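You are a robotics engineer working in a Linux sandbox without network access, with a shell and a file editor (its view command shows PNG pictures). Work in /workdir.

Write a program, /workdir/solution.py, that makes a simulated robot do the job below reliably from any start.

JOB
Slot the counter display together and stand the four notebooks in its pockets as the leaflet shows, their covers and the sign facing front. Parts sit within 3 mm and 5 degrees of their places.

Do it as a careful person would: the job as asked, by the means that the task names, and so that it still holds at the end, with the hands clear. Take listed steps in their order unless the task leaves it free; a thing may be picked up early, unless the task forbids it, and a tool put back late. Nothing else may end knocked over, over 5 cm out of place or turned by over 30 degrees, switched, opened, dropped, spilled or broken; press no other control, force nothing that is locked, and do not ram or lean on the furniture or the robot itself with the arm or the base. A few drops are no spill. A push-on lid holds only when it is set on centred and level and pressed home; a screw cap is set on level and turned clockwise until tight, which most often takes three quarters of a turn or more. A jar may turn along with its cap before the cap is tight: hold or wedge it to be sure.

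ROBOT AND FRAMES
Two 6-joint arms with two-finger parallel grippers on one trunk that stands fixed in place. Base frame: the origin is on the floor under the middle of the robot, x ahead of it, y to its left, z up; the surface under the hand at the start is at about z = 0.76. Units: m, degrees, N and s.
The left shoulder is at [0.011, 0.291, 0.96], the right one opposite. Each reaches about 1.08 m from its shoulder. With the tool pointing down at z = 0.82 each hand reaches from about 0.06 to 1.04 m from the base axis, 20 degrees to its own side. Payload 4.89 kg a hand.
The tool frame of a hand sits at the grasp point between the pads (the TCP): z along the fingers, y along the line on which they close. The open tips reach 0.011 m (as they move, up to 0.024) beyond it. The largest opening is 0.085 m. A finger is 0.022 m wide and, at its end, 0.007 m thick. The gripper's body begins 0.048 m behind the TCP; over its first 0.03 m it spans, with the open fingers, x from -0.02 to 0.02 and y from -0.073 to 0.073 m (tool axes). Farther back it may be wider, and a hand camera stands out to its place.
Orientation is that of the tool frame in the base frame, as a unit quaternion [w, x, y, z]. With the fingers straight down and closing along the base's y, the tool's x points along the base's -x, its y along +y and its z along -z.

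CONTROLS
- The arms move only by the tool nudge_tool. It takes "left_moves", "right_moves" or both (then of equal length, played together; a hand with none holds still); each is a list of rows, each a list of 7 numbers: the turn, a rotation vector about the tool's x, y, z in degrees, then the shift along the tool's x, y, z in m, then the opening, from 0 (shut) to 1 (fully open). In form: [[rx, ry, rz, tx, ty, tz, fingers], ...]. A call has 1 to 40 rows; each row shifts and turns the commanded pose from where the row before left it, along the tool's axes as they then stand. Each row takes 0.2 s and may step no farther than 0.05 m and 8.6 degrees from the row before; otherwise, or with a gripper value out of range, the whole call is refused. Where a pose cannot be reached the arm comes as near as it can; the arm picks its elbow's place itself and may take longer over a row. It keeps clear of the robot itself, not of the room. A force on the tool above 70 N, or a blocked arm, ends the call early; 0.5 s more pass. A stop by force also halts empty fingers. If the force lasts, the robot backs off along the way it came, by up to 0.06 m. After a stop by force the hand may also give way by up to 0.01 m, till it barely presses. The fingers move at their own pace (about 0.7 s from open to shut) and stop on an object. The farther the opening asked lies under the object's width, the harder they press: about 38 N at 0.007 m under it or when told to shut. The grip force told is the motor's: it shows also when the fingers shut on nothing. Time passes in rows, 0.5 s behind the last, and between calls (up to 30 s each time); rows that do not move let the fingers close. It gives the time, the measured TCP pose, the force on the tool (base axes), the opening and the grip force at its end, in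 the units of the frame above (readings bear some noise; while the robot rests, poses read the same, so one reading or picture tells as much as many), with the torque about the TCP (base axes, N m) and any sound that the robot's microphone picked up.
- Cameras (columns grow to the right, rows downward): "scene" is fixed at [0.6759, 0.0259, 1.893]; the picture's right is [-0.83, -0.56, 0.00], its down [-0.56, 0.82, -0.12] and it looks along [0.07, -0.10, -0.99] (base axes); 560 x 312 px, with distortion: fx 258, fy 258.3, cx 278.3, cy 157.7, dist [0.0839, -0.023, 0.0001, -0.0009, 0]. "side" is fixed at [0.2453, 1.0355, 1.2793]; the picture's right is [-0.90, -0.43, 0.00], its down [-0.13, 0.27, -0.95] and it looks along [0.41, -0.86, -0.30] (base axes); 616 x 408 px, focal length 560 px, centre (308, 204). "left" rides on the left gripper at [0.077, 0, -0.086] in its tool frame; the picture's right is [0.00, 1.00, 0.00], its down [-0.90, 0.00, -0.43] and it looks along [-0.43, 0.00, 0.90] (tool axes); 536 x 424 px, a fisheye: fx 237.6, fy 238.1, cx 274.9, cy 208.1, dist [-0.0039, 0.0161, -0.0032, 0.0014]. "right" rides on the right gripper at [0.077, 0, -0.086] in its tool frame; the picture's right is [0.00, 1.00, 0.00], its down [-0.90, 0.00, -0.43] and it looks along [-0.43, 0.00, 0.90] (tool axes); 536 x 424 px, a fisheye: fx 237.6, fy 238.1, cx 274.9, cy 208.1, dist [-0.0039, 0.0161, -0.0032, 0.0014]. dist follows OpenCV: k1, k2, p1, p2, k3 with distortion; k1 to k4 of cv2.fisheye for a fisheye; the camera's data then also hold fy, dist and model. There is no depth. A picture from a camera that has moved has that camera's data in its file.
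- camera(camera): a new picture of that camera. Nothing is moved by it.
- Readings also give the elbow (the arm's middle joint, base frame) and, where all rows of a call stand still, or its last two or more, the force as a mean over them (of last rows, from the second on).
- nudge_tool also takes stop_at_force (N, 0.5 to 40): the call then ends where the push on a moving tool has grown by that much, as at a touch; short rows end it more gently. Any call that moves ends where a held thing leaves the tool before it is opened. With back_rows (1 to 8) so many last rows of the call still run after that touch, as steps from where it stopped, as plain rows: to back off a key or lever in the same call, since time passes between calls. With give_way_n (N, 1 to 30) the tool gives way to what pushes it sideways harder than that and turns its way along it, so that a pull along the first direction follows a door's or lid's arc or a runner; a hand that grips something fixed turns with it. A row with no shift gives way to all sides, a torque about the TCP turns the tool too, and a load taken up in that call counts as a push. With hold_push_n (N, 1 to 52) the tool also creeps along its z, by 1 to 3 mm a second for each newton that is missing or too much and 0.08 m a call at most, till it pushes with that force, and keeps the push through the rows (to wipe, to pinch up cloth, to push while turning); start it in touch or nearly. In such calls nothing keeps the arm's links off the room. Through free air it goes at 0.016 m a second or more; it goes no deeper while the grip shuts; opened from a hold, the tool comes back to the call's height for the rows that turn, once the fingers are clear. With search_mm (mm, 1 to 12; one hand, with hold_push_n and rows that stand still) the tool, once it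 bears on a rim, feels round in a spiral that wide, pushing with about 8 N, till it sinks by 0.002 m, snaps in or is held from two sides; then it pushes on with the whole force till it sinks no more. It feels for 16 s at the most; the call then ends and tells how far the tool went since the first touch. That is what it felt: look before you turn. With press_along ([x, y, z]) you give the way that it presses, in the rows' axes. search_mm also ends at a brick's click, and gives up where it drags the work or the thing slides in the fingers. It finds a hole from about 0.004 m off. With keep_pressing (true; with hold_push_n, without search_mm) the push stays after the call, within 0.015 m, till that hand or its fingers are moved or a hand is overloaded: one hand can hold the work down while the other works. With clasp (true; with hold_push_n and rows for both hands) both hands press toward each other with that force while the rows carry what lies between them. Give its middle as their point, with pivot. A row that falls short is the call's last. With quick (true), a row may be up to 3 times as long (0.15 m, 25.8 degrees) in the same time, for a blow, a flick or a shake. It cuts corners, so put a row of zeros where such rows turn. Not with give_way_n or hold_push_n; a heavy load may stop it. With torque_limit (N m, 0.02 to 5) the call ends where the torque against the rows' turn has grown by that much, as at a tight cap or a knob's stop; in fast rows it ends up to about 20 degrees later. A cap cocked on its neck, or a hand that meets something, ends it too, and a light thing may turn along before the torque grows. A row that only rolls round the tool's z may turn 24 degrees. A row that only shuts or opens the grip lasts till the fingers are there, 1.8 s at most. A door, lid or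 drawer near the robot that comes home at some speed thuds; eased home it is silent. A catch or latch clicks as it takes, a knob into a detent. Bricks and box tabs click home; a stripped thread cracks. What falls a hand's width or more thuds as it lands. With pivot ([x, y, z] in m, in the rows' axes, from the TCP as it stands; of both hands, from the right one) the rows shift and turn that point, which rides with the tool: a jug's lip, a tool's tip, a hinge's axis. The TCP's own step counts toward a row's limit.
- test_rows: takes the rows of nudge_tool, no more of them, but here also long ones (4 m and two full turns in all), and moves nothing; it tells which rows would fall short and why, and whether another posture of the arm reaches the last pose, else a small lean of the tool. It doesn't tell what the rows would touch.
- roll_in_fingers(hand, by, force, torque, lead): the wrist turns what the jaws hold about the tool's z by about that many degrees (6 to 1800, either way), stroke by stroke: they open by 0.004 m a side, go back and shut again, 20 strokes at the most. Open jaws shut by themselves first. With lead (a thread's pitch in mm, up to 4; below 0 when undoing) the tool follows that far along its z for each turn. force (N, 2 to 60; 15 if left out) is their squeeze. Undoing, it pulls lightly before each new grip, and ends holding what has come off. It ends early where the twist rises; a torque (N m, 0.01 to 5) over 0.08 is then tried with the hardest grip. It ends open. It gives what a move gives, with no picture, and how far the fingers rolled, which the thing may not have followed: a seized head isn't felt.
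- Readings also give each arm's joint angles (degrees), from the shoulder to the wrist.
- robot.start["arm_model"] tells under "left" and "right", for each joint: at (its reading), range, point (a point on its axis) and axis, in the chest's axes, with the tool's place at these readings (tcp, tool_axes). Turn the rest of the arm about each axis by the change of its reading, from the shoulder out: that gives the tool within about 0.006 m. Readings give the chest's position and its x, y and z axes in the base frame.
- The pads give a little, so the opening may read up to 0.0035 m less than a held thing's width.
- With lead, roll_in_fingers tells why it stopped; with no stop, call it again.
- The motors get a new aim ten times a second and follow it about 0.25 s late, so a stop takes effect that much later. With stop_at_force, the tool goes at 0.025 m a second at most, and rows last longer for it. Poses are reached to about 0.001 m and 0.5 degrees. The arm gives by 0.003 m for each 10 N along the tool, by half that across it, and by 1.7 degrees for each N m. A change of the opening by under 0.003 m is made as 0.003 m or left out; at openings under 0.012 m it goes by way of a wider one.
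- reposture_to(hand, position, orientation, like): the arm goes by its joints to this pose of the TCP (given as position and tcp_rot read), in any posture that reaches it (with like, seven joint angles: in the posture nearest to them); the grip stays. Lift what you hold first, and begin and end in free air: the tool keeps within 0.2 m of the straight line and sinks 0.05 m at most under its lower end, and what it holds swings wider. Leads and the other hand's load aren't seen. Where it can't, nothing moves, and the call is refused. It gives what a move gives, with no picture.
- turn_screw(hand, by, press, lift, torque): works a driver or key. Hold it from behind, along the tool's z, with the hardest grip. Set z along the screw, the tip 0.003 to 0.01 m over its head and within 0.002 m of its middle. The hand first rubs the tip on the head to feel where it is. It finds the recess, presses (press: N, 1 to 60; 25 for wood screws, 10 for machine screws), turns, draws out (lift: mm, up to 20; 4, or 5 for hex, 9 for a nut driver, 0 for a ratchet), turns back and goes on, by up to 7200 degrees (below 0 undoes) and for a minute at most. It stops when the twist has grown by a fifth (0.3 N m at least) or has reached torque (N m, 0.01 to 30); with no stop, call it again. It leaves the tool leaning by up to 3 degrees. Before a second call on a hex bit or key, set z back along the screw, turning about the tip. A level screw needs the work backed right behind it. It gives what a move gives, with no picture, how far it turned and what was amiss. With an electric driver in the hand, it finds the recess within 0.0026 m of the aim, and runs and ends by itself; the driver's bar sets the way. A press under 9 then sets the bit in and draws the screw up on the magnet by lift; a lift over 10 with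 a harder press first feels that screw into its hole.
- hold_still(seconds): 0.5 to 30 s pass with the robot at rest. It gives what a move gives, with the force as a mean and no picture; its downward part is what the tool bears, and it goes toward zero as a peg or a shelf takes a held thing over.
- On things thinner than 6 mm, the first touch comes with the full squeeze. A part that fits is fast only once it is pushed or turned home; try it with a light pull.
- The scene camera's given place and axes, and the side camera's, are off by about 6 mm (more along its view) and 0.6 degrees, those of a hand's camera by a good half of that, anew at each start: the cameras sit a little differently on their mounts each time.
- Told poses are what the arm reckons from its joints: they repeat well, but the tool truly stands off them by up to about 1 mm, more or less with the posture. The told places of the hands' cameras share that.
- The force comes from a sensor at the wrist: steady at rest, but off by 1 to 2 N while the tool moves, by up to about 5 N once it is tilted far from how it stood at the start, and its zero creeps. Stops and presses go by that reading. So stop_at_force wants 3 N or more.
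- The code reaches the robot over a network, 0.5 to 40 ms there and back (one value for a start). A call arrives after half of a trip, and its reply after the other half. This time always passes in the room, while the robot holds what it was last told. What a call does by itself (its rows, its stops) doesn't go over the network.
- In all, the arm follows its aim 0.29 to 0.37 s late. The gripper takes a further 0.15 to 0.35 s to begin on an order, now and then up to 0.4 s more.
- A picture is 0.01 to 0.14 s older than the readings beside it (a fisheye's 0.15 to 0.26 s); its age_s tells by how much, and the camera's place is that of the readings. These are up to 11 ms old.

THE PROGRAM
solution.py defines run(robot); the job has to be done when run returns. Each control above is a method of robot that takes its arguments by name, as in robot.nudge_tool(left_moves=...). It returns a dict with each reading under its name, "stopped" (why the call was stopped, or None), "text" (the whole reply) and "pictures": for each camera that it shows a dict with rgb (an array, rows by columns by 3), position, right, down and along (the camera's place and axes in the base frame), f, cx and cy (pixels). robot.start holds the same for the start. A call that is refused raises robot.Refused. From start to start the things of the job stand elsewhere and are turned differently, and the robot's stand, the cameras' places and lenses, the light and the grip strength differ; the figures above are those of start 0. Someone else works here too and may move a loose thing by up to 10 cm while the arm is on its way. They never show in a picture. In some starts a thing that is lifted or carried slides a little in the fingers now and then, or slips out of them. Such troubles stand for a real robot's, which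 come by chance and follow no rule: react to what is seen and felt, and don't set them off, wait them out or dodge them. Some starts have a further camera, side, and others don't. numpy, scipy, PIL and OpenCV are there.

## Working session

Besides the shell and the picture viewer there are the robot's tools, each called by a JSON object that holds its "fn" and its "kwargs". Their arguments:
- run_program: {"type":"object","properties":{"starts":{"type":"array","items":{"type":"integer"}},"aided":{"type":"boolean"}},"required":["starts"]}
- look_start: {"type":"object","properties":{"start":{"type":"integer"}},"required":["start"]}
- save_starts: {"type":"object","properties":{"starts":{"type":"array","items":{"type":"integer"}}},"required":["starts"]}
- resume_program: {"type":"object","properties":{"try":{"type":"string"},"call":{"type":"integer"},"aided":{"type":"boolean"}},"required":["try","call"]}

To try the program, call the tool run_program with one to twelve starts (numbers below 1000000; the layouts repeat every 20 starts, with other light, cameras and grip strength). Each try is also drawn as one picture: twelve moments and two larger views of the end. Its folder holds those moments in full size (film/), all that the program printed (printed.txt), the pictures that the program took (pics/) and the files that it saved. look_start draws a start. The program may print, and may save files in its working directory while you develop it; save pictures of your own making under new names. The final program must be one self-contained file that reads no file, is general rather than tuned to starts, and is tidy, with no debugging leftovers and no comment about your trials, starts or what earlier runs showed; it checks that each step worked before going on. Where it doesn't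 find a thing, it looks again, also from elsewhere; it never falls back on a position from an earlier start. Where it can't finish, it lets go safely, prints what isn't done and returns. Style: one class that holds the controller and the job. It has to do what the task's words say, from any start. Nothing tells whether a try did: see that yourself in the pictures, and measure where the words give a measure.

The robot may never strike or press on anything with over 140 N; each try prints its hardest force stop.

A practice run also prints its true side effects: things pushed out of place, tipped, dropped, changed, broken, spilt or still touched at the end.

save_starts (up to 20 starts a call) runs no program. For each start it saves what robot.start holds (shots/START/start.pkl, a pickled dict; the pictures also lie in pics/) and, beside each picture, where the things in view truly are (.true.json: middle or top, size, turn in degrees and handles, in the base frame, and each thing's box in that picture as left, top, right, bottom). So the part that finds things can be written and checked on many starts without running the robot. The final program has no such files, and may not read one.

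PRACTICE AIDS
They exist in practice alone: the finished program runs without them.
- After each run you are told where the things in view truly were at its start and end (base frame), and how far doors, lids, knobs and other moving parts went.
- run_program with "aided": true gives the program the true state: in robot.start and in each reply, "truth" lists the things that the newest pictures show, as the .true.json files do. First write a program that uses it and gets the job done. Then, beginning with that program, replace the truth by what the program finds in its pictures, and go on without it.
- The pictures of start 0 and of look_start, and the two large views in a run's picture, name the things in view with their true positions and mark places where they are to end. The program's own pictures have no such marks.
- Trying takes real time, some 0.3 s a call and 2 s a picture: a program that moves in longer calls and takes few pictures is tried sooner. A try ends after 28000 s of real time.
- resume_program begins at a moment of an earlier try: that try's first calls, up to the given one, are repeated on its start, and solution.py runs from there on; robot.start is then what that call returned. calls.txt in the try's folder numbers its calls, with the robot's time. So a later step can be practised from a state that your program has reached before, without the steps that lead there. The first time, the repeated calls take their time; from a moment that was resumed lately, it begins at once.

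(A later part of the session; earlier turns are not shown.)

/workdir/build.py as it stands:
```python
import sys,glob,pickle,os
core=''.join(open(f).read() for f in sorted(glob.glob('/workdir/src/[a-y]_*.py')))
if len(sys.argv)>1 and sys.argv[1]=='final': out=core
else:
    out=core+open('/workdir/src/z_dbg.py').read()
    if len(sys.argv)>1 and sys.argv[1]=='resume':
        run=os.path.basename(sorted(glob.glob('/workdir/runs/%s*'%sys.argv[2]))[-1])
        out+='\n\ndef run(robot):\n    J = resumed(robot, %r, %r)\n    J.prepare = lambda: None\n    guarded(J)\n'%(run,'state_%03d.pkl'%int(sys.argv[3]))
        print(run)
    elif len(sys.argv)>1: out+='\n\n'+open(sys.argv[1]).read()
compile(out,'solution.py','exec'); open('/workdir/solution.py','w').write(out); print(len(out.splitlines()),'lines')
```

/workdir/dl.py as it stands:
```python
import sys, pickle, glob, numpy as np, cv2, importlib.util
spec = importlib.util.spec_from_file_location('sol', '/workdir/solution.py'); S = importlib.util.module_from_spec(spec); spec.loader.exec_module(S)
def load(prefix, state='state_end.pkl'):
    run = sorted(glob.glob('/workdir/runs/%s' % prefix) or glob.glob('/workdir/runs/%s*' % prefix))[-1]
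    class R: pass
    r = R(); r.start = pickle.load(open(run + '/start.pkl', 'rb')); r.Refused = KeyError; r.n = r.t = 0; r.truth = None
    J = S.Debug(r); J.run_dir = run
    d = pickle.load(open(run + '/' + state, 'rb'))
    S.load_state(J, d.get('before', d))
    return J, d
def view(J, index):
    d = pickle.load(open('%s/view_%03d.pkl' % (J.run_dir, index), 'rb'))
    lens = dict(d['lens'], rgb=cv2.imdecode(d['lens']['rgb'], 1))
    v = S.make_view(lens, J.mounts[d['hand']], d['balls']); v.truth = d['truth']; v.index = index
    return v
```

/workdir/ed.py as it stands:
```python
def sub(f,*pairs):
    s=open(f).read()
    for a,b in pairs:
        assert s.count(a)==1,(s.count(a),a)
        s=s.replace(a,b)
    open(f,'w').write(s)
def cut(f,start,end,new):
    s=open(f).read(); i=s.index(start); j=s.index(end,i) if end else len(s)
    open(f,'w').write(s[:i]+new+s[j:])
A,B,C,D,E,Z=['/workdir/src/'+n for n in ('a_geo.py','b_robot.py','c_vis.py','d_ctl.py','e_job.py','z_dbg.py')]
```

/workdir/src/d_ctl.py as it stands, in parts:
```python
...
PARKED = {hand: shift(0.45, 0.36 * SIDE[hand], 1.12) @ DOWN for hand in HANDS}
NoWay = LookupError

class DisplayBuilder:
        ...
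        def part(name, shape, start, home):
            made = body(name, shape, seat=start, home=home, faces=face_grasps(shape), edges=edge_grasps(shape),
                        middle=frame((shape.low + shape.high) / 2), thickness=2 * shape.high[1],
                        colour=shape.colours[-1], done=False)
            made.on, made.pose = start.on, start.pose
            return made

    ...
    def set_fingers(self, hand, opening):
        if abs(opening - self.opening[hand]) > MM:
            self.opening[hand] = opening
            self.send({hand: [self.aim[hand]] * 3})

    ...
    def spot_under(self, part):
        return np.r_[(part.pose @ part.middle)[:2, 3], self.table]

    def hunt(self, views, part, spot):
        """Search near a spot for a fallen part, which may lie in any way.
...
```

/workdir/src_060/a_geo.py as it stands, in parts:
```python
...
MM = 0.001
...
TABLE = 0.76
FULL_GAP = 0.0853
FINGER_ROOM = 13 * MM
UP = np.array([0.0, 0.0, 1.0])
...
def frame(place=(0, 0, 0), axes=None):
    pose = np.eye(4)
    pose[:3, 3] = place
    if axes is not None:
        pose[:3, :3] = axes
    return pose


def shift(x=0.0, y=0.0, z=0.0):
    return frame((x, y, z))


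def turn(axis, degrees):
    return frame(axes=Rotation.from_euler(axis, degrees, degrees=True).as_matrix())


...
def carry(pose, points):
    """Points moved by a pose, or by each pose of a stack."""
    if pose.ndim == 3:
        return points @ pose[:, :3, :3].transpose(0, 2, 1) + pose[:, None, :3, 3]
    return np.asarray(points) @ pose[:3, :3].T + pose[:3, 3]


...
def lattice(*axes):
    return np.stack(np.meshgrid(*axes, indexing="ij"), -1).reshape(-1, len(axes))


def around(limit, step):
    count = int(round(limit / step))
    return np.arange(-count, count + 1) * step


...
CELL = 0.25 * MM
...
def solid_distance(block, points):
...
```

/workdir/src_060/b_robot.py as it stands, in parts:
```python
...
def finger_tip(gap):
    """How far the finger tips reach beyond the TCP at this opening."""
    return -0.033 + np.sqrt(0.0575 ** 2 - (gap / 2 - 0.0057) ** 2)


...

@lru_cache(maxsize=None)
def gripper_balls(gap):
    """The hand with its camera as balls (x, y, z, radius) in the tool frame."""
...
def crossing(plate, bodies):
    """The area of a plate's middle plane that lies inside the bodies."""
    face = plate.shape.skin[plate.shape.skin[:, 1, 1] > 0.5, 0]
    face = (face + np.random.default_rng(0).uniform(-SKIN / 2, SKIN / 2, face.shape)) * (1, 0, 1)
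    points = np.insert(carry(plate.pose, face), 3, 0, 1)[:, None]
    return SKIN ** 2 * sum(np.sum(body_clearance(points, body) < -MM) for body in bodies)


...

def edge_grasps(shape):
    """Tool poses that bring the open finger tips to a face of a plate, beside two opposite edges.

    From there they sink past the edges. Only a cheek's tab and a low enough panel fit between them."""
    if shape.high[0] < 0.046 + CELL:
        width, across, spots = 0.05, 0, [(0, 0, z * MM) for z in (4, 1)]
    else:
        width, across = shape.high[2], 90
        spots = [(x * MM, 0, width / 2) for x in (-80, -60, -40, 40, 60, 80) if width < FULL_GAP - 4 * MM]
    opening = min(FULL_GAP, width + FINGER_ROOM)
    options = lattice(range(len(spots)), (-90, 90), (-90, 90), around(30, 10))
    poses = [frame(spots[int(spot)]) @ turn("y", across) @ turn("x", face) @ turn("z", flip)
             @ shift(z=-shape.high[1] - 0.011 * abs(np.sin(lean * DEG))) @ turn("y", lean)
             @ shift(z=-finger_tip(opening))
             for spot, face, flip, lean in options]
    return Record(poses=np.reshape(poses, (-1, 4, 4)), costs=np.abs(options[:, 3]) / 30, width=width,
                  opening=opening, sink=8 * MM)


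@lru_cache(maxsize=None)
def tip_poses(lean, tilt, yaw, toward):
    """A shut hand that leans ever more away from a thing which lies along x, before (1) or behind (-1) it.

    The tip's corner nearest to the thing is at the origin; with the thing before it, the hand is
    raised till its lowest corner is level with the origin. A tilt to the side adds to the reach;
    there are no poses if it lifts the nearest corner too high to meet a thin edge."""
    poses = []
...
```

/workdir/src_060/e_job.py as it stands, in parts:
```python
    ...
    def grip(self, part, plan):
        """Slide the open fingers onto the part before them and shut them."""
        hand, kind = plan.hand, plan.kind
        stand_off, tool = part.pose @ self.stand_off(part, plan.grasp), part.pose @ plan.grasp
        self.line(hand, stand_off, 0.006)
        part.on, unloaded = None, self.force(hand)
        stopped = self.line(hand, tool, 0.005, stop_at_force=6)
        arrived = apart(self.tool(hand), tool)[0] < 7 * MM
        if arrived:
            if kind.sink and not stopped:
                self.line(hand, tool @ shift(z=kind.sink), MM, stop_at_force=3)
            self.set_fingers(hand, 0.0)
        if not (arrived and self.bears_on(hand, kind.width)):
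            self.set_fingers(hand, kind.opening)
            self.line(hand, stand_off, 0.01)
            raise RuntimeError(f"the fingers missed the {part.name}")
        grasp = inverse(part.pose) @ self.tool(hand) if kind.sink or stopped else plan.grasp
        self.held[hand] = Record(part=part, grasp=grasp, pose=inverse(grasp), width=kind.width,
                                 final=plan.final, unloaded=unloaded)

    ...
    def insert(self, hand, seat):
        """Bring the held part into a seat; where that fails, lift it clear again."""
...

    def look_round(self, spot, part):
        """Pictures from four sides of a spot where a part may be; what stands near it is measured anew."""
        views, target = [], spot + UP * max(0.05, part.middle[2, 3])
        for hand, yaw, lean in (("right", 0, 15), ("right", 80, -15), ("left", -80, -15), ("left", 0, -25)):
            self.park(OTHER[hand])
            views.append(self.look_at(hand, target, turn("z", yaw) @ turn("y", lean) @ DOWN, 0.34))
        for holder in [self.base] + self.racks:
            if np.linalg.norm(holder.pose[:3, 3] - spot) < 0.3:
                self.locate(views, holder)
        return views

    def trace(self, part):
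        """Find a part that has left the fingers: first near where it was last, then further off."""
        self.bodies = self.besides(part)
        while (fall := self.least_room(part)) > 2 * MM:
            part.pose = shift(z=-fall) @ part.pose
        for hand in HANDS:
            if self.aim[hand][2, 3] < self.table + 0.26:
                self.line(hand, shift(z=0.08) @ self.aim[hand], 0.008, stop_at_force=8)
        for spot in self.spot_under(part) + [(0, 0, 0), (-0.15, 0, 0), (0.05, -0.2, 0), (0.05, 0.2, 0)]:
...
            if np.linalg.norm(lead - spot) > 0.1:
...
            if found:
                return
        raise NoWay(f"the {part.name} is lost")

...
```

View /workdir/v/show.png

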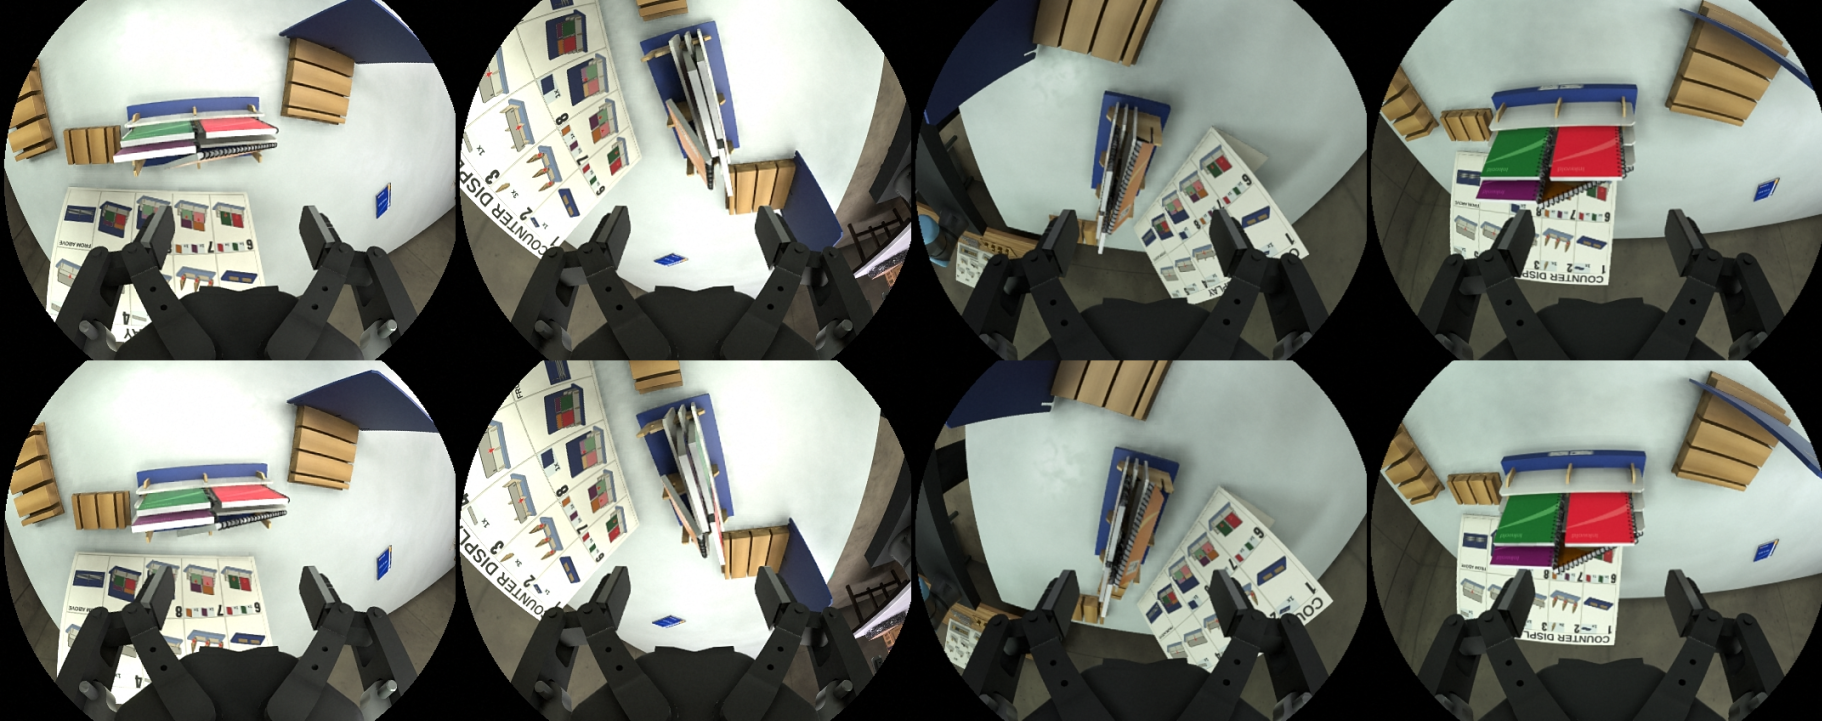

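```bash
cd /workdir && cat > e10.py <<'EOF'
from ed import *
cut(B,'def edge_grasps','@lru_cache(maxsize=None)\ndef tip_poses','''def edge_grasps(shape):
    """Tool poses that bring the open finger tips to a face of a plate, beside two opposite edges.

    From there they sink past the edges. Only a cheek's tab and a low enough panel fit between them."""
    if shape.high[0] < 0.046 + CELL:
        width, across, spots = 0.05, 0, [(0, 0, z * MM) for z in (9, 6, 3)]
    else:
        width, across = shape.high[2], 90
        spots = [(x * MM, 0, width / 2) for x in (-80, -60, -40, 40, 60, 80) if width < FULL_GAP - 4 * MM]
    opening, poses, costs = min(FULL_GAP, width + FINGER_ROOM), [], []
    pads = lattice(around(0.011, MM), (-opening / 2, opening / 2), np.arange(-6, 1) * MM)
    for spot, face, flip, lean in product(spots, (-90, 90), (-90, 90), around(30, 10)):
        tool = turn("y", across) @ turn("x", face) @ turn("z", flip) @ turn("y", lean)
        points = carry(tool, pads)
        depths = points[:, 1] * np.sign(tool[1, 2])
        beside = points[depths > depths.max() - 2 * shape.high[1]]
        place = spot - beside.mean(0) * (1, 0, 1)
        if solid_distance(shape.solids[0], (beside + place) * (1, 0, 1)).min() > 1.5 * MM:
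            place[1] = -np.sign(tool[1, 2]) * (depths.max() + shape.high[1])
            poses.append(frame(place) @ tool @ shift(z=-finger_tip(opening)))
            costs.append(abs(lean) / 30 + 30 * (spots[0][2] - spot[2]))
    return Record(poses=np.reshape(poses, (-1, 4, 4)), costs=np.array(costs), width=width,
                  opening=opening, sink=8 * MM)


''')
sub(B,('''    points = np.insert(carry(plate.pose, face), 3, 0, 1)[:, None]
''','''    points = np.maximum(carry(plate.pose, face), (-np.inf, -np.inf, TABLE + 2.5 * MM))
    points = np.insert(points, 3, 0, 1)[:, None]
'''))
sub(E,('''            self.set_fingers(hand, 0.0)
        if not (arrived''','''            self.set_fingers(hand, max(0.0, kind.width - 0.012))
        if not (arrived'''),
('''    def look_round(self, spot, part):
        """Pictures from four sides of a spot where a part may be; what stands near it is measured anew."""
        views, target = [], spot + UP * max(0.05, part.middle[2, 3])
        for hand, yaw, lean in (("right", 0, 15), ("right", 80, -15), ("left", -80, -15), ("left", 0, -25)):
''','''    def look_round(self, spot, part, sides):
        """Pictures from several sides of a spot where a part may be; what stands near it is measured anew."""
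        views, target = [], spot + UP * max(0.05, part.middle[2, 3])
        for hand, yaw, lean in sides:
'''),
('''        for spot in self.spot_under(part) + [(0, 0, 0), (-0.15, 0, 0), (0.05, -0.2, 0), (0.05, 0.2, 0)]:
            found, lead = self.hunt(self.look_round(spot, part), part, spot)
            if np.linalg.norm(lead - spot) > 0.1:
                found, _ = self.hunt(self.look_round(lead, part), part, lead)
''','''        spots = self.spot_under(part) + [(0, 0, 0), (0, 0, 0), (-0.15, 0, 0), (0.05, -0.2, 0), (0.05, 0.2, 0)]
        for spot, sides in zip(spots, (STEEP_LOOKS, LOW_LOOKS, STEEP_LOOKS, STEEP_LOOKS, STEEP_LOOKS)):
            found, lead = self.hunt(self.look_round(spot, part, sides), part, spot)
            if np.linalg.norm(lead - spot) > 0.1:
                found, _ = self.hunt(self.look_round(lead, part, sides), part, lead)
'''))
sub(D,('NoWay = LookupError','''STEEP_LOOKS = (("right", 0, 15), ("right", 80, -15), ("left", -80, -15), ("left", 0, -25))
LOW_LOOKS = (("right", 45, -35), ("right", 120, -35), ("left", -120, -35), ("left", -45, -35))
NoWay = LookupError'''))
EOF
python3 e10.py; python3 build.py; python3 - <<'EOF'
from dl import *
import importlib.util
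J,_=load('060_start148')
for p in (J.parts[0],J.parts[3],J.parts[4],J.parts[5]):
    print(p.name,len(p.edges.poses))
p=J.parts[0]
for g,c in list(zip(p.edges.poses,p.edges.costs)):
    if g[1,2]>0 and g[0,1]>0: print('%.2f'%c,'lean %d'%round(np.degrees(np.arcsin(g[2,2]))),S.carry(g,[(-.011,0,S.finger_tip(.063)),(.011,0,S.finger_tip(.063))]).ravel()*1000)
p=J.parts[3]
for g,c in list(zip(p.edges.poses,p.edges.costs))[:7]:
    print('%.2f'%c,g[:3,2],S.carry(g,[(-.011,0,S.finger_tip(.068)),(.011,0,S.finger_tip(.068))]).ravel()*1000)
EOF
ls runs/060_start148/state_* runs/060_start152/state_3* | tr '\n' ' '
```

```text
2745 lines
left cheek 56
low panel 168
medium panel 168
tall panel 0
1.00 lean -30 [ -0.   -13.    -8.34   0.    -2.    10.71]
0.67 lean -20 [-0.   -9.52 -8.4  -0.   -2.   12.27]
1.00 lean 30 [ -0.    -2.     7.5    0.   -13.    26.55]
1.09 lean -30 [ -0.   -13.   -11.34   0.    -2.     7.71]
0.76 lean -20 [ -0.    -9.52 -11.4   -0.    -2.     9.27]
0.42 lean -10 [-0.   -5.82 -7.9   0.   -2.   13.77]
0.76 lean 20 [-0.   -2.    2.73  0.   -9.52 23.4 ]
1.09 lean 30 [ -0.    -2.     4.5    0.   -13.    23.55]
1.18 lean -30 [ -0.   -13.   -14.34   0.    -2.     4.71]
0.85 lean -20 [ -0.    -9.52 -14.4   -0.    -2.     6.27]
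0.51 lean -10 [ -0.    -5.82 -10.9    0.    -2.    10.77]
0.18 lean 0 [-0. -2. -8.  0. -2. 14.]
0.85 lean 20 [-0.   -2.   -0.27  0.   -9.52 20.4 ]
1.18 lean 30 [ -0.    -2.     1.5    0.   -13.    20.55]
1.00 [-0.5   0.87  0.  ] [-97.34 -13.    27.5  -78.29  -2.    27.5 ]
0.67 [-0.34  0.94  0.  ] [-97.4   -9.52  27.5  -76.73  -2.    27.5 ]
0.33 [-0.17  0.98  0.  ] [-93.9   -5.82  27.5  -72.23  -2.    27.5 ]
0.00 [0. 1. 0.] [-91.   -2.   27.5 -69.   -2.   27.5]
0.33 [0.17 0.98 0.  ] [-87.77  -2.    27.5  -66.1   -5.82  27.5 ]
0.67 [0.34 0.94 0.  ] [-83.27  -2.    27.5  -62.6   -9.52  27.5 ]
1.00 [0.5  0.87 0.  ] [-81.5   -2.    27.5  -62.45 -13.    27.5 ]
runs/060_start148/state_033.pkl runs/060_start148/state_065.pkl runs/060_start148/state_081.pkl runs/060_start148/state_093.pkl runs/060_start148/state_126.pkl runs/060_start148/state_138.pkl runs/060_start148/state_151.pkl runs/060_start148/state_164.pkl runs/060_start148/state_176.pkl runs/060_start148/state_188.pkl runs/060_start148/state_199.pkl runs/060_start148/state_212.pkl runs/060_start148/state_224.pkl runs/060_start148/state_239.pkl runs/060_start148/state_251.pkl runs/060_start148/state_263.pkl runs/060_start148/state_end.pkl runs/060_start152/state_314.pkl runs/060_start152/state_339.pkl runs/060_start152/state_354.pkl runs/060_start152/state_365.pkl runs/060_start152/state_375.pkl runs/060_start152/state_387.pkl runs/060_start152/state_399.pkl 
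```

```bash
cd /workdir && ls && cat build.py && wc -l src/*.py && ls runs 2>/dev/null | tail -5
```

```text
bench.py
build.py
cal0.py
devlib.py
dl.py
e1.py
e10.py
e2.py
e3.py
e4.py
e5.py
e6.py
e7.py
e8.py
e9.py
ed.py
faces.png
fit0.py
kin0.py
lg.sh
lib0.py
mount9.pkl
pics
recheck.py
rect0.py
replay.py
runs
shots
show.py
solution.py
src
src_013
src_015
src_017
src_020
src_026
src_028
src_031
src_036
src_043
src_046
src_056
src_057
src_059
src_060
start0
t_c3.py
t_cal.py
t_cand.py
t_cand2.py
t_col.py
t_col2.py
t_cream.py
t_dbg1.py
t_face2.py
t_faces.py
t_find.py
t_flip.py
t_h2.py
t_h3.py
t_h4.py
t_h5.py
t_h6.py
t_hall.py
t_hall2.py
t_hold.py
t_hunt.py
t_hunt2.py
t_ik.py
t_leaf.py
t_leaf2.py
t_mc.py
t_mem.py
t_mend.py
t_nb.py
t_nbs.py
t_np.py
t_p2.py
t_p3.py
t_p4.py
t_plan.py
t_pr.py
t_press.py
t_ref.py
t_resc.py
t_seat.py
t_show.py
t_show2.py
t_sight.py
t_slide.py
t_stats.py
t_tipmap.py
t_tipwhy.py
t_top.py
t_tp.py
t_tr.py
t_v.py
t_warm.py
t_way.py
t_zoom.py
track.py
v
vis0.py
x1.py
x2.py
x20.py
x21.py
x22.py
x23.py
x24.py
x25.py
x26.py
x27.py
x27a.py
x3.py
x30.py
x31.py
x4.py
x40.py
x41.py
x42.py
x43.py
x44.py
x50.py
zoom.py
import sys,glob,pickle,os
core=''.join(open(f).read() for f in sorted(glob.glob('/workdir/src/[a-y]_*.py')))
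if len(sys.argv)>1 and sys.argv[1]=='final': out=core
else:
    out=core+open('/workdir/src/z_dbg.py').read()
    if len(sys.argv)>1 and sys.argv[1]=='resume':
        run=os.path.basename(sorted(glob.glob('/workdir/runs/%s*'%sys.argv[2]))[-1])
        out+='\n\ndef run(robot):\n    J = resumed(robot, %r, %r)\n    J.prepare = lambda: None\n    guarded(J)\n'%(run,'state_%03d.pkl'%int(sys.argv[3]))
        print(run)
    elif len(sys.argv)>1: out+='\n\n'+open(sys.argv[1]).read()
compile(out,'solution.py','exec'); open('/workdir/solution.py','w').write(out); print(len(out.splitlines()),'lines')
   294 src/a_geo.py
   269 src/b_robot.py
   424 src/c_vis.py
   620 src/d_ctl.py
   819 src/e_job.py
   319 src/z_dbg.py
  2745 total
060_start148
060_start149
060_start150
060_start151
060_start152
```

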